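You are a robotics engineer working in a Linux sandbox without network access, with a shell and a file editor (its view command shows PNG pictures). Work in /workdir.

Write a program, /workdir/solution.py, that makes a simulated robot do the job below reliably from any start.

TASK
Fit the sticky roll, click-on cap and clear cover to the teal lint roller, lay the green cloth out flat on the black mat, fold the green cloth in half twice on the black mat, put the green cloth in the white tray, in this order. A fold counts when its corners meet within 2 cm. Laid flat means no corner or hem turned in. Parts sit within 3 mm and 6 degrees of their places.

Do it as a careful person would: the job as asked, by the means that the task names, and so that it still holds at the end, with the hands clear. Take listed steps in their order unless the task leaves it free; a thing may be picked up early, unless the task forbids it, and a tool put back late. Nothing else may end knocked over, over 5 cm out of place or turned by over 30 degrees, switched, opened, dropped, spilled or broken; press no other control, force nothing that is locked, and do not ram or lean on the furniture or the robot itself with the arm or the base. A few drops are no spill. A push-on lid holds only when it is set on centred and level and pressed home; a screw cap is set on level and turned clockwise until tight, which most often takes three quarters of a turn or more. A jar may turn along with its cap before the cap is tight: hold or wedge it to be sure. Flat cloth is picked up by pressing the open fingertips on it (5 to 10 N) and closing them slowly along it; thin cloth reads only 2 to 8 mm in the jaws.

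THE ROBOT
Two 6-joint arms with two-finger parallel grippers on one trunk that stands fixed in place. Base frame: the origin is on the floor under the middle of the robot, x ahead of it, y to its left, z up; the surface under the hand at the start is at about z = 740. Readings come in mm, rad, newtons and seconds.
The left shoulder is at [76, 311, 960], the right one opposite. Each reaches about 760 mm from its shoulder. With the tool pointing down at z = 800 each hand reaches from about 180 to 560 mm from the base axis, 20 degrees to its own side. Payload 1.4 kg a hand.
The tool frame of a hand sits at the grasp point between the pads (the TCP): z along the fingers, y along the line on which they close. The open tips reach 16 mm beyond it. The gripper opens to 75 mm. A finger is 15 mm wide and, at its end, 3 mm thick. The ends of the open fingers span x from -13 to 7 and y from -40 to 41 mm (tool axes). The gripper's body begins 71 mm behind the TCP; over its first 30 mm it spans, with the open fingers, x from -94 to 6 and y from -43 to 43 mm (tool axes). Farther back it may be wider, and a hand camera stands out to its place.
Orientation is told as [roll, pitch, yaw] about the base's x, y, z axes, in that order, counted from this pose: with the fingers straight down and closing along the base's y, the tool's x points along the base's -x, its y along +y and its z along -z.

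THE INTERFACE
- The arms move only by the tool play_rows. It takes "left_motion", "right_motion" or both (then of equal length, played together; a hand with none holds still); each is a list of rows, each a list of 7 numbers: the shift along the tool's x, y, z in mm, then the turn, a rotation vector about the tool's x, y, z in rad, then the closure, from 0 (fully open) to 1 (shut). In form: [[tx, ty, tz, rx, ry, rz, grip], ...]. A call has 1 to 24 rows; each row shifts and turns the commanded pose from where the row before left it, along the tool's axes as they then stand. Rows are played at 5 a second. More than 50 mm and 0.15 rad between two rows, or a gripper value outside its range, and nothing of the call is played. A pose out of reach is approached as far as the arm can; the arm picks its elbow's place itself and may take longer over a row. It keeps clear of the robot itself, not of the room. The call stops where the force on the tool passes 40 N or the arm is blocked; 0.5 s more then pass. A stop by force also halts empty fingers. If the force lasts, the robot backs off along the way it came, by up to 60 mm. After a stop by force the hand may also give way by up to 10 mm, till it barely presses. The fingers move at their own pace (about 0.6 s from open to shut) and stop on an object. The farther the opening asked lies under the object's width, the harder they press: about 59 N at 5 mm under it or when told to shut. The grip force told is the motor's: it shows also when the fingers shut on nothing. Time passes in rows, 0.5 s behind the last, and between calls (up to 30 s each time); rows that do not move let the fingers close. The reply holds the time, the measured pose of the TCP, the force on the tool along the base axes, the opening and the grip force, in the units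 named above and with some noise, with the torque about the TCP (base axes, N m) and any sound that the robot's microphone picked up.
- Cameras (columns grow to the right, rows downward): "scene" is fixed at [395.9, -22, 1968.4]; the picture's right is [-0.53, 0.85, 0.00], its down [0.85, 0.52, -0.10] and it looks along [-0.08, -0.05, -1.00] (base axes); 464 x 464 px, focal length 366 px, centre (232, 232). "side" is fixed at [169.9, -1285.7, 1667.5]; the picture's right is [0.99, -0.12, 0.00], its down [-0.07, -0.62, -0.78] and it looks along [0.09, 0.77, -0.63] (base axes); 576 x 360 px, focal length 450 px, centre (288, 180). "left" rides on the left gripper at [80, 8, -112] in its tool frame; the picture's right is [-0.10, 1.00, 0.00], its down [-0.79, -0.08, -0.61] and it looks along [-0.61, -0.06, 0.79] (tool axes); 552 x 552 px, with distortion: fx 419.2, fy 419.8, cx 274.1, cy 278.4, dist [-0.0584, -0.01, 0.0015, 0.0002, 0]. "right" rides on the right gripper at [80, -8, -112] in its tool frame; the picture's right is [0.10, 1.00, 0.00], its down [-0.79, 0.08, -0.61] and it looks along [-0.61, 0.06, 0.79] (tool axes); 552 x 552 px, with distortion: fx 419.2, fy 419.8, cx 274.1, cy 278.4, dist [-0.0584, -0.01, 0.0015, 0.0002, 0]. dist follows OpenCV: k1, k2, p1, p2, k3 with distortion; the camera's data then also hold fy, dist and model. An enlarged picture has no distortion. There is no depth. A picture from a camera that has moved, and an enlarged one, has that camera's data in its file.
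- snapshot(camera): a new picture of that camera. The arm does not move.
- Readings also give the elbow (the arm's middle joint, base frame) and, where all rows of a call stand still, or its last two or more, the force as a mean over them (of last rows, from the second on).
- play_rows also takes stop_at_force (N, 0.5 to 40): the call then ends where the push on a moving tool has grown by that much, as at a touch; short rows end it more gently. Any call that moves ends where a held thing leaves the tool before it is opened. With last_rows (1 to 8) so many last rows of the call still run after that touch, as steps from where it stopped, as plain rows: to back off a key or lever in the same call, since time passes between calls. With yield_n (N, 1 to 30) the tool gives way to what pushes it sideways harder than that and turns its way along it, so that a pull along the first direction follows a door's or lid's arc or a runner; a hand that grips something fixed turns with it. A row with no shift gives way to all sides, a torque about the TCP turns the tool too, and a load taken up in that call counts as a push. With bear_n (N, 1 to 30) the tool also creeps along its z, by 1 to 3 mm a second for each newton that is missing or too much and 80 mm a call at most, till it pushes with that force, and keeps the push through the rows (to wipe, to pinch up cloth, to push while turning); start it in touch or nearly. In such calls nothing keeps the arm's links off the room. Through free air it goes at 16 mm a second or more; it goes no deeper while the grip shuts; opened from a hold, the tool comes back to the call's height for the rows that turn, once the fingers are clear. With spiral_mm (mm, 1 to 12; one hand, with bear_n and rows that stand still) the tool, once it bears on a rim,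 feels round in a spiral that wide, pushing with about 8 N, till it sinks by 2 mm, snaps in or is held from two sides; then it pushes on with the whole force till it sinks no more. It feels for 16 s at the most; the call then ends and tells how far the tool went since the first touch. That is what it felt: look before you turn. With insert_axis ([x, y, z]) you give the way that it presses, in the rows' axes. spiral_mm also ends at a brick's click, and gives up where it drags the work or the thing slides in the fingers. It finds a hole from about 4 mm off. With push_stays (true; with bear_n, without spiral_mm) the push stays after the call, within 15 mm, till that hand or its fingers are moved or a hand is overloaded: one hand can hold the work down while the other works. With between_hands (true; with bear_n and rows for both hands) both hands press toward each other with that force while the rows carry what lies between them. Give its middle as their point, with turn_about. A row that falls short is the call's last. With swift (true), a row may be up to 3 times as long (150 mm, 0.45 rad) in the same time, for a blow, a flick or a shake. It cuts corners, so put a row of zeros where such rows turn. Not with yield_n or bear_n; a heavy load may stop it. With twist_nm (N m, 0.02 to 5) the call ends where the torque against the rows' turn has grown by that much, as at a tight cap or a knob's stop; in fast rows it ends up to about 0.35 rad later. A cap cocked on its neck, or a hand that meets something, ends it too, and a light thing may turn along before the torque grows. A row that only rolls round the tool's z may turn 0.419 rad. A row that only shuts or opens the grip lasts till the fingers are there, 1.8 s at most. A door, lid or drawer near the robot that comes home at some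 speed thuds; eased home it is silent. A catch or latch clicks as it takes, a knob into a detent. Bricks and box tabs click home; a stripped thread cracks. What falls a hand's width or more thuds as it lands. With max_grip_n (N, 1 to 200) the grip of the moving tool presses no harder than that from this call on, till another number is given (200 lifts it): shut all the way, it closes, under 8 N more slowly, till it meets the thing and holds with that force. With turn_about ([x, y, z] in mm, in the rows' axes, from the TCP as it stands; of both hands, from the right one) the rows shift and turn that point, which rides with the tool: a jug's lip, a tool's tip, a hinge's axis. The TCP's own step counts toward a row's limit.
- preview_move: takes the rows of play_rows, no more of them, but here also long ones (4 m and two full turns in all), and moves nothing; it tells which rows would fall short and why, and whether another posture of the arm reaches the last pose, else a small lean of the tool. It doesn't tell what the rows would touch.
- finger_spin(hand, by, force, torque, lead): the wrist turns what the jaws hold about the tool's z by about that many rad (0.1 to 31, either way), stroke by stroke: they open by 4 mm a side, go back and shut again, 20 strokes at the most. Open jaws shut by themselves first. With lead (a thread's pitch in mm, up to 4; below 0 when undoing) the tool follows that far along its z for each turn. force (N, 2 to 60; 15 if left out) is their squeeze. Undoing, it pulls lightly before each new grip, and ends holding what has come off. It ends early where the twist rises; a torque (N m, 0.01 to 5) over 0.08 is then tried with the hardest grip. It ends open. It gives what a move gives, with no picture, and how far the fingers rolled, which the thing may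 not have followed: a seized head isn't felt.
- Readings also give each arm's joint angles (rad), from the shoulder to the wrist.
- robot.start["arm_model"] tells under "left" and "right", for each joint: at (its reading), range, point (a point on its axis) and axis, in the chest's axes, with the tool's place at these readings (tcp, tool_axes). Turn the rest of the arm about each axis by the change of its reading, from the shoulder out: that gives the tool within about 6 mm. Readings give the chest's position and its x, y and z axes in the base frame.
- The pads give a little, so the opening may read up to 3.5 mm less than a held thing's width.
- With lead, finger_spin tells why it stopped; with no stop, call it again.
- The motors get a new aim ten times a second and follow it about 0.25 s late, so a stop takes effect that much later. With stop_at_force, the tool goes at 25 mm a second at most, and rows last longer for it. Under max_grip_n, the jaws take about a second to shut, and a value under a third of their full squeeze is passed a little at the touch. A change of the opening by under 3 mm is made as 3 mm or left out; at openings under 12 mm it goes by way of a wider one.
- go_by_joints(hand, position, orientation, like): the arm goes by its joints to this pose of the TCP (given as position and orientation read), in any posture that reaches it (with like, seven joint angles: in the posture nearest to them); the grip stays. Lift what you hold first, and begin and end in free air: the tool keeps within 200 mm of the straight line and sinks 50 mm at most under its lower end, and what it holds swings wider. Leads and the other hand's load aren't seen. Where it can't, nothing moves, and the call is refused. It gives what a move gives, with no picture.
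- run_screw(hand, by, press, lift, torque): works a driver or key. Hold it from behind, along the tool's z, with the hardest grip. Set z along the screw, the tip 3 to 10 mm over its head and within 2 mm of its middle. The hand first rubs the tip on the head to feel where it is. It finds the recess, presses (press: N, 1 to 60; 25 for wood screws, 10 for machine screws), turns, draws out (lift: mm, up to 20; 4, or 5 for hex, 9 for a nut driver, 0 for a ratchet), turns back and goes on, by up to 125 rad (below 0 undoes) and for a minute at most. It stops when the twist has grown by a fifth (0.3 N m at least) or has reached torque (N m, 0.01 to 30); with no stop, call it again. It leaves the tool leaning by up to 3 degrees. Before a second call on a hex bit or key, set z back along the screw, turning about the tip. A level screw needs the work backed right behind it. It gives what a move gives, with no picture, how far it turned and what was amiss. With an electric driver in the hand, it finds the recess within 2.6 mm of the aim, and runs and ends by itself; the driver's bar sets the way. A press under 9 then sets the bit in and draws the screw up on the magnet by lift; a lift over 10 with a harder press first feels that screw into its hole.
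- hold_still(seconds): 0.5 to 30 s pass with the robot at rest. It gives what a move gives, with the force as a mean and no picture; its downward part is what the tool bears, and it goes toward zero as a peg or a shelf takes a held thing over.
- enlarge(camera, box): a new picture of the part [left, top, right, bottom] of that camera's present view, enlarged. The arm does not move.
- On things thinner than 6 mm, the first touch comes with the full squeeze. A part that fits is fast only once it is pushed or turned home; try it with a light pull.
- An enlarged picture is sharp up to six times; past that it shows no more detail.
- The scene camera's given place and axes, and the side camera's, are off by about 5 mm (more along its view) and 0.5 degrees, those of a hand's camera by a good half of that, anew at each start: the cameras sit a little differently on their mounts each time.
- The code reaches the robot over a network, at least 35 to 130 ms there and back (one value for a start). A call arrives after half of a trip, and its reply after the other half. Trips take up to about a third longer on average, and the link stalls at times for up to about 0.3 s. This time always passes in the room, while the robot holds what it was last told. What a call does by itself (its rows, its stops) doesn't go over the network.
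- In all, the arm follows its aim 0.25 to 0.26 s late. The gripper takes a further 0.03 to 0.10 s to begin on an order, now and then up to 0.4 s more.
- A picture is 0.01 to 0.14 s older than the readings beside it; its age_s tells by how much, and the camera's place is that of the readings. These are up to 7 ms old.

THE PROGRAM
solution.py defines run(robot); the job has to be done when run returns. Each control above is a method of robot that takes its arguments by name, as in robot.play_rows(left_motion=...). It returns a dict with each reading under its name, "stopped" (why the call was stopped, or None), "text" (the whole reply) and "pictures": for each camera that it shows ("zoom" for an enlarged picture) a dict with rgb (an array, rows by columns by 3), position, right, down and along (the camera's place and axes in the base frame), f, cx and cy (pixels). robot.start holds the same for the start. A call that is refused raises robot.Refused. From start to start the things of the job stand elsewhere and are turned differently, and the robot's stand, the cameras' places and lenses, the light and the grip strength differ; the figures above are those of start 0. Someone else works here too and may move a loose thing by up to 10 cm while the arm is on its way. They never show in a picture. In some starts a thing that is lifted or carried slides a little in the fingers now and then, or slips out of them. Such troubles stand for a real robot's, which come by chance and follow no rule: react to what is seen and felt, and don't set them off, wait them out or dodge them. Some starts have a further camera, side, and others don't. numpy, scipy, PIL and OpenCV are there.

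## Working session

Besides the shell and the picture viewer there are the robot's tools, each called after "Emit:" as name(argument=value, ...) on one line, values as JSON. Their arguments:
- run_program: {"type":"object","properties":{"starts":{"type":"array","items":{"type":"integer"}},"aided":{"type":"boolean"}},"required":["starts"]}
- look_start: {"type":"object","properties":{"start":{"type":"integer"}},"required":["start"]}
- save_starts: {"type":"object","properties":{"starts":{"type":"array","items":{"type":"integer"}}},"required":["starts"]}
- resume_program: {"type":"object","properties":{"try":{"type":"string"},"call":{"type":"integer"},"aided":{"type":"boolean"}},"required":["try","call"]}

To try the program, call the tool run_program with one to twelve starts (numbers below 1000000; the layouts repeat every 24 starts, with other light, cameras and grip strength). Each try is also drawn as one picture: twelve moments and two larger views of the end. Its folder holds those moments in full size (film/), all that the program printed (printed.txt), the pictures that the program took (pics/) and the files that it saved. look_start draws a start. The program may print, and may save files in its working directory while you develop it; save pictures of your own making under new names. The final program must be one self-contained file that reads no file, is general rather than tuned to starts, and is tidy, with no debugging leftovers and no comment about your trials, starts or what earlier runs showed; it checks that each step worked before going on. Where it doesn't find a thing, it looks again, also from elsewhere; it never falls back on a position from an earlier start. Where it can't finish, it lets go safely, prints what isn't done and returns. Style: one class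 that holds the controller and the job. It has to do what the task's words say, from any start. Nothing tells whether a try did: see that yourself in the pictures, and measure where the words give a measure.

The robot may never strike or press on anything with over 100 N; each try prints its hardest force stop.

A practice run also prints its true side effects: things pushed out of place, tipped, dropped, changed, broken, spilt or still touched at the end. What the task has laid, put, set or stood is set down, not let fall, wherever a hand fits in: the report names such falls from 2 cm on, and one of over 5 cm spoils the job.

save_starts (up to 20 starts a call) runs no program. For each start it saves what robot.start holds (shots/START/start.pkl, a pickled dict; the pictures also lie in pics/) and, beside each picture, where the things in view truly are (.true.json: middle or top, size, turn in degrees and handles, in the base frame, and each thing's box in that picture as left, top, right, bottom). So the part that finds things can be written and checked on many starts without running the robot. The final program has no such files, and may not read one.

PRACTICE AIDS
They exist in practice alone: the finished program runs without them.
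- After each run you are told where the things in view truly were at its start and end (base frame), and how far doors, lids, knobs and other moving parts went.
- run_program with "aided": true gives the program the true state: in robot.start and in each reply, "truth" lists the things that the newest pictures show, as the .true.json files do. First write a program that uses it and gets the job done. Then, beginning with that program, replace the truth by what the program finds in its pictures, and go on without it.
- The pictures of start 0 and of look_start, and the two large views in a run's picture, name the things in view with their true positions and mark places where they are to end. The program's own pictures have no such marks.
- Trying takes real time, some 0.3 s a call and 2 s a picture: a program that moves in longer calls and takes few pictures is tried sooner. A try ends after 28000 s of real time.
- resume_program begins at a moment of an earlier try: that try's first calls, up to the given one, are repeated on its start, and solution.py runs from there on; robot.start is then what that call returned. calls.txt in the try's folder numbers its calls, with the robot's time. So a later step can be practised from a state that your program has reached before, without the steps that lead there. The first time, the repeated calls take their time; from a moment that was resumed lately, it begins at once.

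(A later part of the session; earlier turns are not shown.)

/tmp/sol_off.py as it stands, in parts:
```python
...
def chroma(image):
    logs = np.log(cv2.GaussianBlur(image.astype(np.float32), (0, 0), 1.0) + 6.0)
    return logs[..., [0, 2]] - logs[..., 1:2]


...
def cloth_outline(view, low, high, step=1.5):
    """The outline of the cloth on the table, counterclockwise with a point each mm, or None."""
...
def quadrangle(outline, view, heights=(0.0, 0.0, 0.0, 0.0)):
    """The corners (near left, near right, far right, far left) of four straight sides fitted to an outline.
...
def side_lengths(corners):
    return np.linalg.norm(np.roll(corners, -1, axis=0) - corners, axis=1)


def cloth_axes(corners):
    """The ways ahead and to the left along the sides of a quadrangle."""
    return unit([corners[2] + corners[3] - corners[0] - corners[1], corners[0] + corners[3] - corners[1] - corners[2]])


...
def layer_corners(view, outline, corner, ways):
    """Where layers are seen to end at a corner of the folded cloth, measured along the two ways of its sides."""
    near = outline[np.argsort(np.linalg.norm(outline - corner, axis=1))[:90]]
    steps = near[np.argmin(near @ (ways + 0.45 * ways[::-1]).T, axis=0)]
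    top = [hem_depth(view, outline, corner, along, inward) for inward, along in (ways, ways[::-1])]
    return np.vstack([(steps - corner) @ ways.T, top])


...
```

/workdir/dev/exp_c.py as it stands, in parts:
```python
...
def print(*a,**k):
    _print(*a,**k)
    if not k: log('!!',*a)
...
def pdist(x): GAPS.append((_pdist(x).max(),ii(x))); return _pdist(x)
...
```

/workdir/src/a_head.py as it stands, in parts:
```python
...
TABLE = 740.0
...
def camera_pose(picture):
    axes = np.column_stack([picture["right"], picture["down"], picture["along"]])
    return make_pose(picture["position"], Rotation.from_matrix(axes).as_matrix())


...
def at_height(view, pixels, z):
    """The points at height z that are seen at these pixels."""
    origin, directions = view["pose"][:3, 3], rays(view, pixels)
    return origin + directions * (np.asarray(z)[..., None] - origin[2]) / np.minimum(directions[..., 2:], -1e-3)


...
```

```bash
cd /workdir && cat > dev/bias.py <<'EOF'
import sys,glob,cv2,json,os,numpy as np
sys.path.insert(0,'/workdir/dev'); from final_v3 import *
np.set_printoptions(precision=0,suppress=True,linewidth=200)
def load(f,cast):
    J=json.load(open(f[:-3]+'json')); rgb=cv2.imread(f)[...,::-1].copy()
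    return dict(rgb=rgb,pose=camera_pose(J),f=J['f'],centre=np.array([J['cx'],J['cy']]),cast=cast),J
def folded(run):
    cast=np.median(chroma(cv2.imread(f'{run}/pics/000_scene.png')[...,::-1]),axis=(0,1)); last=(-9,None)
    for f in sorted(glob.glob(f'{run}/pics/*zoom.png'),key=lambda f:int(os.path.basename(f).split('_')[0])):
        n=int(os.path.basename(f).split('_')[0]); J=json.load(open(f[:-3]+'json'))
        if n<150 or J['position'][2]<1600 or J['f']<1000: continue
        v,J=load(f,cast); mid=at_height(v,np.array(v['rgb'].shape[1::-1])/2,TABLE)[:2]
        o=cloth_outline(v,mid-300,mid+300)
        if o is None: continue
        c,stray=quadrangle(o,v); s=side_lengths(c); kind=None
        if stray<22 and np.abs(s-[319,155,319,155]).max()<28: kind,h='F1',(3,5,12,5)
        if stray<22 and np.abs(s-156).max()<28: kind,h=('F2',(4,5,16,16)) if v['rgb'][5,5:-5].mean()+v['rgb'][-5,5:-5].mean()<200 or np.percentile(v['rgb'].mean(2),10)<70 else ('TR',(10,10,18,18))
        if kind is None or (n-last[0]<=2 and last[1]==kind): continue
        last=n,kind; c,stray=quadrangle(o,v,h); ends={}
        for i in ((0,1) if kind=='F1' else (1,)): ends[i]=layer_corners(v,o,c[i],cloth_axes(c)*[[1],[2*i-1]])
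        yield n,kind,f,v,o,c,stray,ends
if __name__=='__main__':
  for run in sum([sorted(glob.glob('/workdir/runs/'+p)) for p in sys.argv[1:]],[]):
    print(os.path.basename(run))
    for n,kind,f,v,o,c,stray,ends in folded(run):
        print(f'  {n:5d} {kind}',' '*(0 if kind=='F1' else 3),side_lengths(c),f'{stray:.0f}',*[f'{e.round().astype(int).tolist()} ={pdist(e).max():.0f}' for e in ends.values()])
EOF
python3 dev/bias.py 102_start332 102_start333 102_start315 102_start314 102_start313 101_start319
```

```text
102_start332
    349 F1  [326. 157. 312. 156.] 13 [[-1, 14], [19, 2], [3, 13]] =23 [[-2, 4], [0, 2], [-1, 1]] =3
    394 F1  [318. 161. 312. 159.] 5 [[-2, 6], [6, -1], [0, 4]] =11 [[-1, 2], [1, 1], [1, 0]] =3
    419 F2     [160. 159. 150. 164.] 6 [[-4, 20], [5, 1], [3, 1]] =21
    512 F1  [318. 157. 314. 156.] 4 [[-1, 1], [1, -1], [0, 7]] =8 [[-3, 5], [1, 1], [-1, 0]] =5
    538 F2     [159. 161. 152. 165.] 5 [[-2, 8], [5, 1], [0, 6]] =10
    573 F2     [154. 158. 155. 162.] 8 [[-8, 3], [7, -6], [-6, 1]] =18
    575 TR     [152. 157. 154. 160.] 6 [[-10, 1], [5, -8], [-7, -1]] =18
    685 F1  [315. 157. 314. 156.] 8 [[-5, 7], [4, -1], [-4, 5]] =13 [[-4, 6], [0, 2], [4, 1]] =9
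    710 F2     [162. 155. 153. 162.] 7 [[-5, 21], [7, 1], [5, 8]] =24
    829 F1  [315. 158. 316. 156.] 5 [[-4, 5], [1, 0], [-3, 4]] =7 [[-2, 5], [3, 1], [5, 1]] =7
    853 F2     [166. 155. 156. 164.] 7 [[0, 6], [3, 3], [-1, 11]] =9
    930 F1  [318. 156. 315. 151.] 5 [[-3, 6], [8, -2], [-2, 5]] =14 [[-2, 0], [-1, -1], [-1, -1]] =2
    956 F2     [164. 166. 152. 162.] 13 [[-1, 6], [2, 4], [1, 11]] =6
   1012 F1  [316. 155. 313. 155.] 8 [[-2, 10], [14, -1], [-1, 6]] =19 [[-1, -4], [1, -5], [0, -3]] =2
   1033 F1  [307. 165. 315. 154.] 8 [[2, 2], [5, 0], [20, -1]] =19 [[-4, 3], [-1, 0], [-2, -1]] =5
   1094 F1  [314. 153. 316. 162.] 4 [[-4, 5], [-2, 3], [-2, 3]] =2 [[-1, -1], [1, -3], [0, -2]] =3
   1138 F1  [316. 156. 315. 154.] 6 [[-3, 3], [-2, 2], [-2, 1]] =2 [[0, 3], [2, 1], [-1, 1]] =3
   1163 F2     [161. 155. 156. 162.] 7 [[4, 2], [7, -1], [4, 6]] =7
   1236 F1  [323. 159. 313. 155.] 6 [[-2, 10], [5, 1], [-1, 8]] =12 [[2, 2], [4, 0], [2, 0]] =3
   1260 F2     [159. 152. 160. 167.] 8 [[-1, 4], [2, 1], [-1, -1]] =5
   1347 F1  [316. 151. 314. 155.] 8 [[-3, 9], [8, -1], [-2, 6]] =15 [[-2, 0], [0, -3], [-1, -1]] =3
   1372 F2     [162. 164. 152. 160.] 11 [[-1, 6], [1, 4], [0, 10]] =6
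   1406 F2     [163. 161. 155. 149.] 10 [[-3, 6], [5, -3], [-1, 5]] =11
   1408 TR     [161. 160. 153. 148.] 10 [[-4, 4], [3, -5], [-2, 2]] =11
   1421 TR     [164. 155. 161. 141.] 12 [[-2, -2], [0, -3], [-3, 5]] =8
   1521 F1  [315. 153. 318. 156.] 9 [[-5, 8], [16, -3], [-3, 6]] =24 [[-2, 1], [-1, 0], [-2, 0]] =2
   1584 F1  [320. 158. 314. 149.] 5 [[-4, 11], [4, 0], [-2, 10]] =14 [[0, 3], [2, 1], [0, 0]] =3
   1607 F2     [165. 159. 160. 167.] 13 [[3, 2], [3, 1], [0, 9]] =9
   1622 F2     [168. 152. 155. 165.] 10 [[-1, 2], [1, 1], [-1, 10]] =10
   1635 F2     [167. 157. 158. 163.] 10 [[2, 2], [4, 1], [0, 10]] =10
   1704 F1  [320. 156. 313. 156.] 6 [[-2, 7], [8, -1], [0, 6]] =12 [[-2, 3], [0, 1], [-1, 1]] =4
   1726 F2     [177. 159. 162. 162.] 12 [[-10, 42], [12, 0], [6, 9]] =47
102_start333
    359 F1  [315. 158. 320. 159.] 4 [[-1, 1], [1, -1], [12, 4]] =13 [[-2, 2], [-2, 1], [13, -1]] =15
    381 F1  [316. 151. 316. 157.] 10 [[-3, 2], [-2, 0], [-3, 2]] =2 [[-7, 6], [-5, 4], [3, 0]] =11
    439 F1  [320. 159. 318. 161.] 4 [[-1, 4], [4, -2], [-1, 4]] =8 [[-2, 3], [0, 1], [0, 1]] =3
    462 F2     [175. 155. 153. 167.] 7 [[4, 4], [5, 3], [4, 18]] =15
    623 F1  [315. 158. 315. 159.] 5 [[5, -1], [6, -2], [11, 6]] =9 [[2, 2], [4, 0], [2, 1]] =3
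    645 F2     [158. 161. 155. 167.] 3 [[1, 2], [3, 0], [2, 16]] =16
    648 F2     [158. 161. 155. 167.] 3 [[2, 1], [4, 0], [2, 16]] =16
    662 F2     [157. 164. 154. 161.] 5 [[3, 2], [5, 0], [4, 19]] =19
    676 F2     [160. 165. 155. 163.] 8 [[-6, 24], [8, -1], [6, 21]] =29
    867 F1  [320. 160. 317. 158.] 3 [[-1, 1], [1, -2], [0, 8]] =10 [[-1, 6], [4, 1], [5, 0]] =9
    892 F2     [157. 159. 153. 166.] 4 [[-1, 7], [4, 1], [0, 4]] =8
    981 F1  [314. 159. 320. 157.] 6 [[-2, -2], [-1, -3], [2, -1]] =3 [[-1, 3], [1, 1], [0, 5]] =4
   1004 F2     [166. 161. 157. 170.] 6 [[5, 2], [6, 1], [3, 25]] =25
   1164 F1  [318. 154. 318. 157.] 4 [[-1, -2], [-1, -3], [-1, -1]] =1 [[-2, 3], [-1, 2], [-1, 1]] =3
   1186 F2     [160. 163. 155. 165.] 7 [[-1, 15], [7, 3], [2, 12]] =15
   1201 F2     [156. 159. 156. 165.] 6 [[0, 4], [4, 0], [1, 6]] =8
   1340 F1  [326. 159. 316. 154.] 7 [[-1, 9], [7, -1], [0, 10]] =13 [[2, 4], [4, 2], [1, 1]] =3
   1365 F2     [164. 156. 155. 162.] 8 [[0, 9], [8, 0], [15, 5]] =16
   1435 F1  [314. 153. 318. 159.] 6 [[-7, 4], [-5, 2], [-5, 2]] =3 [[-2, 3], [0, 0], [0, -1]] =4
   1455 F1  [315. 158. 298. 153.] 11 [[-1, 3], [0, 2], [0, 3]] =2 [[-1, 5], [2, 2], [-1, 2]] =3
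   1518 F1  [306. 162. 303. 163.] 15 [[-1, 2], [1, 0], [-1, 1]] =3 [[-4, 3], [-3, 1], [-4, 1]] =2
   1536 F1  [299. 182. 321. 150.] 14 [[-17, 5], [-15, 3], [5, 9]] =22 [[-6, 4], [-5, 2], [-5, 0]] =4
   1632 F1  [320. 156. 319. 155.] 4 [[0, 3], [1, 1], [0, 5]] =4 [[-1, 4], [1, 2], [-1, 1]] =3
   1656 F2     [163. 158. 157. 161.] 5 [[0, 5], [2, 3], [4, 10]] =8
   1690 F2     [163. 147. 161. 160.] 8 [[-4, -1], [-2, -3], [-2, 5]] =8
   1692 TR     [162. 146. 159. 158.] 7 [[-5, -3], [-3, -4], [-3, 4]] =9
102_start315
    355 F1  [310. 158. 317. 153.] 7 [[-1, -2], [2, -5], [-3, 5]] =11 [[-3, 7], [-2, 6], [16, 4]] =19
    376 F1  [298. 159. 302. 134.] 17 [[-3, 0], [-1, -1], [-1, 1]] =2 [[-3, 8], [14, -6], [9, -4]] =22
    421 F1  [319. 156. 316. 154.] 7 [[-3, 2], [1, -2], [-2, 5]] =8 [[-1, 9], [7, 3], [5, 2]] =10
    445 F2     [159. 156. 153. 157.] 7 [[0, 9], [7, 2], [8, 17]] =15
    665 F1  [317. 155. 314. 155.] 6 [[-1, 3], [3, -1], [-1, 7]] =9 [[1, 7], [3, 5], [7, 1]] =8
    689 F2     [156. 157. 151. 158.] 6 [[-2, 9], [11, 0], [5, 4]] =16
    806 F1  [316. 152. 310. 156.] 5 [[2, 2], [3, -1], [14, 8]] =14 [[0, 6], [2, 4], [1, 2]] =4
    814 F1  [317. 152. 310. 156.] 5 [[2, 1], [4, -1], [14, 9]] =15 [[0, 6], [1, 5], [1, 2]] =4
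    833 F1  [316. 153. 306. 154.] 10 [[0, 2], [2, 0], [11, 12]] =16 [[7, 7], [8, 6], [7, 5]] =2
    852 F1  [310. 176. 313. 174.] 8 [[-5, -1], [-3, -3], [-4, -1]] =3 [[-4, 5], [-2, 3], [-3, 1]] =4
    895 F1  [319. 151. 313. 154.] 6 [[-1, 1], [1, 0], [-1, 4]] =4 [[0, 8], [2, 6], [0, 4]] =5
    919 F2     [160. 152. 151. 161.] 6 [[-2, 5], [0, 3], [3, 17]] =14
   1029 F1  [312. 155. 316. 154.] 6 [[-2, 0], [1, -2], [-2, 7]] =10 [[0, 3], [2, 2], [0, 0]] =4
   1054 F2     [156. 154. 151. 159.] 3 [[-3, 4], [-1, 2], [4, 8]] =8
   1207 F1  [312. 149. 317. 152.] 6 [[-5, 7], [8, -3], [-4, -2]] =17 [[-6, 5], [-4, 3], [-5, 0]] =4
   1233 F2     [157. 165. 154. 160.] 10 [[-1, 12], [11, 2], [11, 19]] =17
   1303 F1  [317. 154. 314. 157.] 4 [[0, 8], [6, -3], [0, 7]] =13 [[0, 5], [2, 3], [0, 0]] =5
   1326 F2     [156. 157. 153. 160.] 3 [[-1, 6], [1, 3], [3, 11]] =8
   1359 F2     [162. 150. 154. 158.] 11 [[0, 4], [2, 2], [-2, 13]] =12
   1361 TR     [161. 149. 153. 157.] 10 [[-1, 3], [2, 0], [-3, 13]] =13
102_start314
    496 F1  [317. 157. 316. 157.] 6 [[1, -1], [3, -3], [5, 5]] =9 [[0, 8], [2, 6], [11, 1]] =13
    518 F2     [156. 157. 152. 158.] 5 [[-2, 8], [1, 5], [8, 6]] =10
    641 F1  [319. 156. 315. 155.] 6 [[1, -2], [2, -4], [5, 2]] =7 [[3, 6], [4, 4], [2, 2]] =4
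    665 F2     [157. 158. 151. 162.] 6 [[-1, 12], [9, 1], [0, 10]] =14
    809 F1  [314. 154. 316. 152.] 5 [[-5, 1], [-3, -1], [-4, 3]] =4 [[-2, 11], [4, 4], [2, 2]] =10
    836 F2     [163. 154. 154. 160.] 11 [[-6, 19], [12, 1], [10, 16]] =26
    925 F1  [316. 156. 317. 156.] 8 [[-2, 0], [0, -3], [6, -1]] =7 [[-1, 10], [8, 3], [7, 2]] =11
    949 F2     [159. 157. 153. 162.] 8 [[0, 9], [14, 1], [12, 18]] =17
   1139 F1  [313. 158. 318. 154.] 5 [[-2, -1], [-1, -3], [-1, -1]] =2 [[0, 5], [2, 3], [0, 1]] =4
   1164 F2     [156. 156. 151. 159.] 3 [[-1, 5], [1, 2], [-1, 10]] =8
   1199 F2     [146. 154. 157. 165.] 9 [[1, 9], [11, 0], [2, 6]] =14
   1201 TR     [145. 153. 156. 164.] 9 [[0, 8], [9, -1], [1, 5]] =13
102_start313
    369 F1  [314. 153. 313. 153.] 6 [[-1, -1], [3, -4], [-2, -2]] =5 [[1, 8], [7, 4], [1, 2]] =6
    394 F2     [160. 148. 151. 155.] 6 [[-1, 16], [7, 1], [2, 14]] =16
    518 F1  [312. 152. 311. 153.] 6 [[-3, 7], [5, -3], [-2, 9]] =14 [[4, 6], [7, 3], [5, 1]] =5
    544 F2     [155. 160. 150. 151.] 8 [[0, 11], [12, 0], [12, -1]] =16
    706 F1  [313. 151. 313. 152.] 5 [[-1, -1], [2, -4], [7, -2]] =8 [[-2, 10], [4, 4], [-2, 1]] =9
    732 F2     [154. 153. 151. 155.] 5 [[1, 8], [6, 3], [1, 10]] =9
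    767 F2     [136. 155. 158. 156.] 10 [[2, 8], [8, 2], [1, 2]] =8
    769 TR     [135. 153. 157. 157.] 10 [[2, 7], [7, 2], [1, 2]] =7
    879 F1  [309. 152. 316. 149.] 5 [[1, -2], [4, -6], [-1, -4]] =6 [[-1, 5], [1, 4], [-1, 1]] =5
    906 F2     [153. 155. 150. 154.] 4 [[1, 3], [3, 2], [5, 9]] =7
   1045 F1  [309. 151. 310. 153.] 9 [[3, -4], [4, -5], [1, 9]] =15 [[4, 10], [6, 7], [46, 5]] =43
   1065 F1  [310. 151. 312. 151.] 6 [[-5, 8], [5, -2], [-6, 9]] =16 [[-1, 13], [5, 3], [3, 2]] =12
   1084 F1  [302. 170. 317. 161.] 8 [[-9, 3], [-3, -2], [-8, -2]] =7 [[-7, 6], [-5, 4], [-8, 2]] =4
   1124 F1  [306. 149. 314. 152.] 5 [[-3, -2], [-2, -3], [-3, -2]] =2 [[-2, 8], [3, 4], [-3, 1]] =8
   1149 F2     [153. 156. 148. 152.] 5 [[1, 5], [3, 3], [10, 10]] =10
   1183 F2     [154. 148. 149. 155.] 7 [[-1, 2], [0, 1], [-1, 10]] =9
   1185 TR     [153. 148. 149. 155.] 7 [[-1, 2], [1, 1], [-1, 9]] =9
101_start319
    299 F1  [315. 156. 315. 155.] 4 [[2, -2], [4, -4], [8, -2]] =6 [[0, 4], [2, 2], [1, 8]] =5
    325 F2     [162. 160. 153. 165.] 5 [[2, 4], [5, 2], [2, 26]] =25
    340 F2     [165. 160. 151. 161.] 5 [[3, 4], [5, 2], [1, 24]] =22
    352 F2     [164. 161. 153. 161.] 5 [[3, 2], [5, 1], [2, 23]] =22
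    443 F1  [320. 159. 317. 155.] 6 [[-3, 4], [5, -4], [-1, 3]] =11 [[1, 8], [4, 5], [1, 2]] =6
    469 F2     [163. 161. 149. 165.] 7 [[-2, 16], [6, 2], [3, 14]] =17
    512 F1  [325. 138. 300. 148.] 18 [[2, 2], [4, -1], [3, 3]] =4 [[10, 11], [12, 9], [11, 7]] =3
    593 F1  [315. 156. 317. 158.] 6 [[-3, 0], [0, -2], [-1, -1]] =3 [[0, 5], [2, 3], [1, 2]] =3
    618 F2     [158. 159. 151. 163.] 3 [[-1, 4], [2, 2], [-1, 10]] =9
    653 F2     [138. 150. 156. 165.] 8 [[0, -2], [1, -3], [-1, -2]] =3
    655 TR     [137. 149. 155. 164.] 8 [[-3, -2], [-1, -4], [-3, -3]] =3
    744 F1  [319. 156. 316. 160.] 6 [[-1, -1], [2, -3], [-1, -1]] =4 [[0, 6], [1, 4], [0, 2]] =4
    767 F2     [167. 166. 149. 163.] 10 [[3, 7], [6, 5], [4, 17]] =12
    842 F1  [325. 155. 314. 158.] 8 [[-1, 5], [5, -2], [-1, 7]] =11 [[2, 11], [7, 5], [12, 4]] =13
    866 F2     [159. 155. 152. 162.] 6 [[1, 4], [4, 0], [-1, 1]] =5
    955 F1  [320. 157. 317. 158.] 7 [[0, -1], [2, -3], [0, 7]] =10 [[2, 8], [6, 5], [2, 3]] =5
    979 F2     [159. 155. 151. 161.] 4 [[-1, 9], [4, 1], [0, 10]] =9
   1014 F2     [155. 153. 158. 161.] 5 [[-1, 2], [2, -3], [-1, 6]] =9
   1016 TR     [155. 152. 157. 160.] 5 [[-1, -2], [0, -3], [-3, 6]] =10
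```

```bash
cd /workdir && cat dev/layers.py; ls runs | tail -62 | tr '\n' ' '; python3 dev/layers.py 2>&1 | tail -5
```

```text
import sys,glob,re,ast,numpy as np,itertools
np.set_printoptions(precision=1,suppress=True,linewidth=200)
def cycles(pats):
  for f in sorted(sum([glob.glob('/workdir/runs/'+p+'/log.txt') for p in pats],[])):
    cur=None; last=None
    for l in open(f):
        m=re.search(r'(\[\[[-\d, \[\]]+\]\]) open',l); c=np.array(ast.literal_eval(m.group(1)),float) if m else None
        if ' FLAT ' in l or ("pinch ['first_fold']" in l and cur is None):
            if cur: yield cur
            d=last[:,:2]-last[:,:2].mean(0); o=[np.argmax(d@w) for w in ([-1,-1],[1,-1],[1,1],[-1,1])]  # LR UR UL LL
            cur=dict(run=f[14:-8],n=l.split()[0],flat=last[o]); st='f1'; 
        if c is not None: last=c
        if cur is None: continue
        m=re.search(r"pinch \['(\w+)'\]",l)
        if m: st={'first_fold':'f1','second_fold':'f2','stow':'st'}.get(m.group(1))
        if st is None or '!!' in l: cur['end']=l[:70].strip() if st else ''; yield cur; cur=None; continue
        if c is not None:
            w=l.split()[3]; w=w+l.split()[4] if w=='carry' else w; cur.setdefault(st+'.'+w,c[o]); cur.setdefault('L'+st+'.'+w,l)
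        if l.startswith('   gaps'): cur[st+'.gaps']=[float(x) for x in re.findall(r'\d+\.\d*',l.split(']')[0])]
    if cur: yield cur
def sp(c,k=2): return max(np.linalg.norm((a-b)[:k]) for a,b in itertools.combinations(c,2))
if __name__=='__main__':
    R=list(cycles(sys.argv[1:])); 
    for r in R:
        if 'f1.SEE' not in r: continue
        a=r['f1.SEE']; s=f"{r['run'][4:]:8}{r['n']:6} F1 UR-LR {str((a[1]-a[0])[:2].astype(int)):10} UL-LL {str((a[2]-a[3])[:2].astype(int)):10} m{np.round(r.get('f1.gaps',[])).astype(int)}".ljust(60)
        for k in ('f2.SEE','st.SEE'):
            if k in r: c=r[k]; d=(c[1:]-c[0]).astype(int); s+=f" | x{d[:,0].tolist()} y{d[:,1].tolist()}".replace(', ',' ').ljust(31)+f"{sp(c):3.0f}/{sp(c,3):2.0f} m{r.get(k[:2]+'.gaps',[-1])[0]:2.0f}"
        print(s,r.get('end','')[16:])
    def stat(name,X): X=np.array(X); print(name,len(X),'median',np.median(X,0).ravel(),' mad',1.48*np.median(np.abs(X-np.median(X,0)),0).ravel())
    stat('F1 UR-LR,UL-LL',[(r['f1.SEE'][[1,2]]-r['f1.SEE'][[0,3]])[:,:2] for r in R if 'f1.SEE' in r])
    for k in ('f2.pinch','f2.carry5','f2.smoothed','f2.SEE','st.pinch','st.carry4','st.carry8','st.released','st.SEE'):
        stat(k+' UR-LR, UL-LL, LL-LR',[(r[k][[1,2,3]]-r[k][[0,3,0]]) for r in R if k in r and 'f1.SEE' in r]) if any(k in r for r in R) else 0
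    stat('f2-f1 change',[((r['f2.SEE']-r['f1.SEE'])[[1,2]]-(r['f2.SEE']-r['f1.SEE'])[[0,3]])[:,:2]*[[1,1],[1,0]] for r in R if 'f2.SEE' in r and 'f1.SEE' in r])
    stat('st-f2 change rel LR',[((r['st.SEE']-r['f2.SEE'])[1:]-(r['st.SEE']-r['f2.SEE'])[0])[:,:2] for r in R if 'st.SEE' in r and 'f2.SEE' in r])
059_start1002 060_start1002 061_start0 061_start14 061_start18 061_start19 061_start21 061_start5 062_start0 063_start21 064_start0 065_start0 066_start21 067_start0 068_start21 069_start0 070_start21 071_start0 072_start21 073_start0 074_start21 075_start0 076_start21 077_start0 078_start21 079_start0 080_start21 081_start0 082_start15 082_start16 082_start19 082_start20 083_start16 084_start16 085_start16 086_start16 087_start16 088_start16 089_start16 090_start16 091_start16 092_start16 093_start16 094_start16 095_start16 096_start16 097_start16 098_start16 099_start16 100_start16 101_start312 101_start319 102_start313 102_start314 102_start315 102_start316 102_start317 102_start318 102_start332 102_start333 102_start334 102_start335 
numpy/_core/_methods.py:144: RuntimeWarning: invalid value encountered in scalar divide
  ret = ret.dtype.type(ret / rcount)
F1 UR-LR,UL-LL 0 median [nan]  mad [nan]
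f2-f1 change 0 median [nan]  mad [nan]
st-f2 change rel LR 0 median [nan]  mad [nan]
```

```bash
cd /workdir && python3 dev/layers.py '061*' '082*' 2>&1 | cut -c1-230
```

```text
start0  #214   F1 UR-LR [1 2]      UL-LL [-2 -5]    m[5 3]   | x[0 5 3] y[2 0 8]             9/16 m 3 | x[-2 1 -3] y[-2 -7 1]         9/10 m-1  the cloth is not neatly folded
start0  #351   F1 UR-LR [  1 -10]  UL-LL [-25 -13]  m[3 2]   | x[-2 1 26] y[-11 -14 -9]     28/30 m13 | x[0 3 19] y[-18 -26 -20]     28/29 m-1  the cloth is not neatly folded
start0  #500   F1 UR-LR [-1 -5]    UL-LL [-5 -8]    m[12  3] | x[-2 3 10] y[-3 -15 -5]      15/16 m 3 | x[4 7 2] y[-7 -13 -1]        15/16 m 6  the fingers missed the cloth
start0  #673   F1 UR-LR [-2 -3]    UL-LL [ 3 -7]    m[4 2]   | x[-5 -4 0] y[-3 -4 4]         9/14 m 5 | x[1 2 1] y[-3 -7 4]          11/13 m 6 
start0  #940   F1 UR-LR [-3 -2]    UL-LL [-1 -5]    m[4 2]   | x[-3 2 -4] y[-2 -4 15]       20/20 m 5 | x[-13 -10 -16] y[3 1 20]     26/28 m 5 
start14 #228   F1 UR-LR [ 6 -4]    UL-LL [ 0 -8]    m[12  7] | x[7 3 1] y[-4 -4 4]          10/13 m 4 | x[2 -3 -10] y[-2 -2 9]       16/18 m-1  the cloth is not neatly folded
start14 #353   F1 UR-LR [11 -5]    UL-LL [ 0 -9]    m[12 13] | x[11 2 1] y[-4 -1 4]         13/14 m 3 | x[17 3 -3] y[-6 -4 6]        23/24 m 4 
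start14 #565   F1 UR-LR [ 3 -3]    UL-LL [  3 -10]  m[2 6]   | x[3 0 1] y[-2 4 6]            8/15 m 4 | x[2 -4 -11] y[-1 5 10]       17/18 m 4 
start14 #803   F1 UR-LR [ 4 -2]    UL-LL [ 3 -6]    m[7 7]   | x[4 -4 -12] y[-1 -2 8]       18/18 m 4 | x[-4 -11 -20] y[3 0 14]      24/26 m 4  the cloth is not all in the tray
start14 #940   F1 UR-LR [1 4]      UL-LL [ 11 -11]  m[13  5] | x[0 19 11] y[4 -15 0]        27/27 m 4 | x[-14 3 -10] y[12 -10 5]     28/28 m 4 
start18 #247   F1 UR-LR [ 4 -1]    UL-LL [ 6 -6]    m[6 5]   | x[2 13 3] y[1 -3 12]         18/18 m 2 | x[-10 -3 -21] y[5 2 21]      30/30 m 5 
start18 #363   F1 UR-LR [ 0 -2]    UL-LL [ -2 -15]  m[15  6] | x[0 -4 9] y[-2 0 8]          15/17 m 4 | x[0 -4 4] y[2 7 12]          13/19 m 4 
start18 #543   F1 UR-LR [-4 -4]    UL-LL [ 0 -4]    m[3 4]   | x[-5 0 1] y[-3 -10 -3]       10/14 m 7 | x[-6 -4 -2] y[0 -16 -14]     16/20 m-1  the cloth is not neatly folded
start18 #753   F1 UR-LR [-11  -4]  UL-LL [-19 -17]  m[26  4] | x[-12 -9 6] y[-4 -17 -11]    19/22 m10 | x[-2 -3 -2] y[-11 -16 -6]    16/17 m 3  the fingers missed the cloth
start18 #918   F1 UR-LR [ 8 -7]    UL-LL [-4 -9]    m[12 13] | x[8 6 9] y[-7 -22 -14]       23/23 m 3 | x[0 -17 -19] y[-5 -9 2]      20/20 m 7 
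start19 #344   F1 UR-LR [0 2]      UL-LL [-1 -4]    m[5 5]   | x[0 6 3] y[2 -19 -14]        22/22 m 3 | x[0 2 -6] y[2 -16 -10]       18/18 m 6  the cloth is not all in the tray
start19 #479   F1 UR-LR [18  2]    UL-LL [ 3 -6]    m[ 5 12] | x[7 -1 -4] y[-3 -29 -25]     29/29 m 4 | x[8 -6 -11] y[-4 -21 -17]    23/23 m 4  the cloth is not all in the tray
start21 #303   F1 UR-LR [-3 -2]    UL-LL [ 0 -5]    m[4 4]   | x[-3 1 -1] y[-3 -4 3]         7/11 m 3 | x[-1 3 -5] y[-7 -9 3]        14/15 m 5 
start21 #470   F1 UR-LR [ 1 -5]    UL-LL [-2 -3]    m[3 4]   | x[2 -10 -14] y[-4 -9 2]      17/19 m-1  the cloth is not neatly folded
start21 #594   F1 UR-LR [ 0 -4]    UL-LL [-1 -1]    m[3 4]   | x[-2 18 11] y[4 -19 3]       30/31 m 3 | x[6 16 9] y[-6 -16 6]        23/24 m 7 
start21 #771   F1 UR-LR [-10  -4]  UL-LL [-34 -13]  m[]       the cloth is not neatly folded
start21 #934   F1 UR-LR [-1 -4]    UL-LL [-25  -7]  m[3 3]   | x[0 6 20] y[-6 -18 -8]       22/25 m14 | x[-9 -9 -4] y[-2 -8 6]       15/16 m15 
start5  #246   F1 UR-LR [0 1]      UL-LL [ 4 -3]    m[1 3]   | x[0 12 4] y[1 -2 12]         16/16 m 3 | x[0 7 6] y[4 -6 5]           12/29 m 4 
start5  #538   F1 UR-LR [ 4 -3]    UL-LL [-2 -4]    m[6 5]   | x[3 6 4] y[-3 -8 -1]         10/14 m 2 | x[12 12 16] y[-16 -21 -15]   24/25 m 4 
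start5  #768   F1 UR-LR [-1  5]    UL-LL [ 8 -2]    m[10  4] | x[-2 19 6] y[8 -14 14]       31/31 m 4 | x[8 20 5] y[3 -14 16]        34/34 m 4 
start5  #904   F1 UR-LR [ 3 -1]    UL-LL [ 4 -5]    m[5 2]   | x[3 8 1] y[-1 -4 6]          12/12 m 3 | x[13 15 9] y[-17 -18 -8]     23/24 m 4 
start5  #1225  F1 UR-LR [ 6 -7]    UL-LL [-26 -12]  m[31 10] | x[4 1 26] y[-7 -5 -1]        26/30 m 3 | x[5 -4 17] y[-6 -1 6]        22/22 m12 
start15 #215   F1 UR-LR [-1 -5]    UL-LL [-14  -8]  m[20  7] | x[-1 -11 1] y[-5 -5 2]       14/16 m16  the tray is out of reach
start15 #346   F1 UR-LR [ 7 -7]    UL-LL [ 1 -8]    m[10 12] | x[7 9 5] y[-5 -5 1]          10/13 m12 | x[8 7 1] y[-5 -3 4]          11/16 m11 
start15 #493   F1 UR-LR [ 2 -5]    UL-LL [-2 -6]    m[3 7]   | x[2 5 4] y[-4 -5 1]           7/13 m 8 | x[5 7 3] y[-8 -7 -1]         10/13 m11 
start15 #733   F1 UR-LR [ 4 -3]    UL-LL [ 6 -8]    m[4 7]   | x[4 4 2] y[-2 -3 5]           8/13 m 9 | x[7 7 -1] y[-6 -5 4]         13/15 m12 
start15 #883   F1 UR-LR [ 5 -5]    UL-LL [-1 -8]    m[10  8] | x[4 2 -3] y[-5 -1 6]         13/13 m12 | x[1 -1 -12] y[-1 2 14]       20/20 m19 
start16 #289   F1 UR-LR [-2  0]    UL-LL [-10  -9]  m[17  5] | x[-2 -7 1] y[0 -1 5]         10/16 m12 | x[-13 -22 -22] y[2 4 14]     26/29 m12 
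start16 #439   F1 UR-LR [ 8 -7]    UL-LL [-1 -5]    m[ 7 13] | x[7 12 8] y[-6 -8 1]         14/16 m16 | x[12 10 3] y[-9 -7 2]        15/16 m13 
start16 #638   F1 UR-LR [ 2 -3]    UL-LL [ 0 -6]    m[7 6]   | x[1 5 3] y[-3 -6 2]           8/15 m10 | x[8 10 3] y[-9 -11 -2]       15/16 m13 
start16 #822   F1 UR-LR [ 1 -6]    UL-LL [-7 -8]    m[8 8]   | x[1 -2 7] y[-5 -2 3]         10/14 m 8 | x[5 3 4] y[-10 -7 2]         12/16 m 9 
start16 #1078  F1 UR-LR [5 1]      UL-LL [ 8 -8]    m[10  2] | x[3 3 -6] y[1 -3 4]          11/13 m16 | x[1 0 -12] y[4 -2 12]        18/21 m20 
start19 #331   F1 UR-LR [-8 -5]    UL-LL [-16 -18]  m[]       the cloth is not neatly folded
start19 #425   F1 UR-LR [ 2 -5]    UL-LL [-2 -9]    m[10 10] | x[2 6 14] y[-4 62 90]        95/96 m70  the corners of the cloth lie 70 mm apart
start19 #522   F1 UR-LR [-1  1]    UL-LL [ 0 -8]    m[ 6 12] | x[-1 -4 -1] y[1 -1 4]         6/17 m12 | x[-6 -9 -9] y[6 3 8]         12/18 m 3 
start19 #702   F1 UR-LR [ 0 -5]    UL-LL [-1 -8]    m[ 7 12] | x[0 6 5] y[-4 -4 2]           8/12 m11 | x[1 3 5] y[-4 -1 2]           7/12 m 3 
start19 #868   F1 UR-LR [ 4 -4]    UL-LL [-11 -18]  m[22 22]  the corners of the cloth lie 22 mm apart
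start20 #257   F1 UR-LR [-1 -2]    UL-LL [-1 -9]    m[10 16] | x[-3 3 5] y[-3 -4 0]          9/12 m16 | x[5 9 12] y[-8 -6 -2]        12/16 m 4 
start20 #411   F1 UR-LR [-6 -1]    UL-LL [-3 -6]    m[ 6 11] | x[-6 -6 -4] y[-1 2 11]       12/16 m10 | x[-14 -15 -18] y[0 1 9]      20/22 m10  the fingers missed the cloth
start20 #592   F1 UR-LR [2 3]      UL-LL [ -6 -13]  m[15 11] | x[3 8 12] y[-3 -17 -15]      19/24 m19 | x[-15 -15 -16] y[9 -9 -5]    18/19 m-1  the cloth is not neatly folded
start20 #740   F1 UR-LR [-4  1]    UL-LL [-8 -7]    m[13  8] | x[-4 -13 -5] y[1 5 11]       14/17 m10 | x[-12 -20 -16] y[6 4 6]      20/20 m 2 
start20 #875   F1 UR-LR [12 -5]    UL-LL [-5 -7]    m[10 15] | x[8 -2 -5] y[-3 -4 4]        15/16 m19 | x[10 -4 -6] y[-10 -5 1]      19/20 m 7 
F1 UR-LR,UL-LL 47 median [ 1. -3. -1. -8.]  mad [4.4 3.  5.9 3. ]
f2.pinch UR-LR, UL-LL, LL-LR 44 median [  1.   -3.    5.  -11.   -2.   10.5  31.  305.    0. ]  mad [ 3.   3.   3.   8.1  3.   7.4 15.5  5.9  4.4]
f2.carry5 UR-LR, UL-LL, LL-LR 44 median [  1.   -3.    5.  -14.   -8.   13.5  26.   91.   17.5]  mad [ 4.4  3.   3.   8.1  5.2  6.7 13.3  8.1  6.7]
f2.smoothed UR-LR, UL-LL, LL-LR 44 median [ 0.5 -3.   4.   1.  -7.5 -4.   3.   3.5 12. ]  mad [3.7 3.  1.5 5.9 3.  3.7 5.9 5.2 3. ]
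f2.SEE UR-LR, UL-LL, LL-LR 44 median [ 0.5 -3.   3.   1.5 -7.5 -4.5  3.   3.  12. ]  mad [3.7 3.  1.5 6.7 3.  3.7 5.9 4.4 3. ]
st.pinch UR-LR, UL-LL, LL-LR 41 median [ 0.  0.  8. -1. -8. -6.  2.  5. 22.]  mad [3.  4.4 7.4 7.4 5.9 5.9 7.4 5.9 8.9]
st.carry4 UR-LR, UL-LL, LL-LR 41 median [ 0.  0.  8. -1. -8. -6. -2.  6. 23.]  mad [ 4.4  3.   7.4  4.4  4.4  5.9  7.4  5.9 10.4]
st.carry8 UR-LR, UL-LL, LL-LR 41 median [ 0. -1.  9. -1. -7. -6.  3.  5. 23.]  mad [ 3.   4.4  7.4  5.9  4.4  5.9  5.9  5.9 10.4]
st.released UR-LR, UL-LL, LL-LR 41 median [ 1. -3.  6.  2. -8. -5. -2.  5. 18.]  mad [ 7.4  5.9  5.9  5.9  4.4  4.4 10.4  7.4  8.9]
st.SEE UR-LR, UL-LL, LL-LR 41 median [ 1. -3.  3.  4. -9. -5. -3.  4. 10.]  mad [ 7.4  7.4  1.5  5.9  4.4  3.  11.8  7.4  3. ]
f2-f1 change 44 median [0. 0. 2. 0.]  mad [1.5 1.5 3.  0. ]
st-f2 change rel LR 41 median [ 1.  0. -3.  1. -6.  3.]  mad [7.4 5.9 5.9 4.4 7.4 5.9]
```

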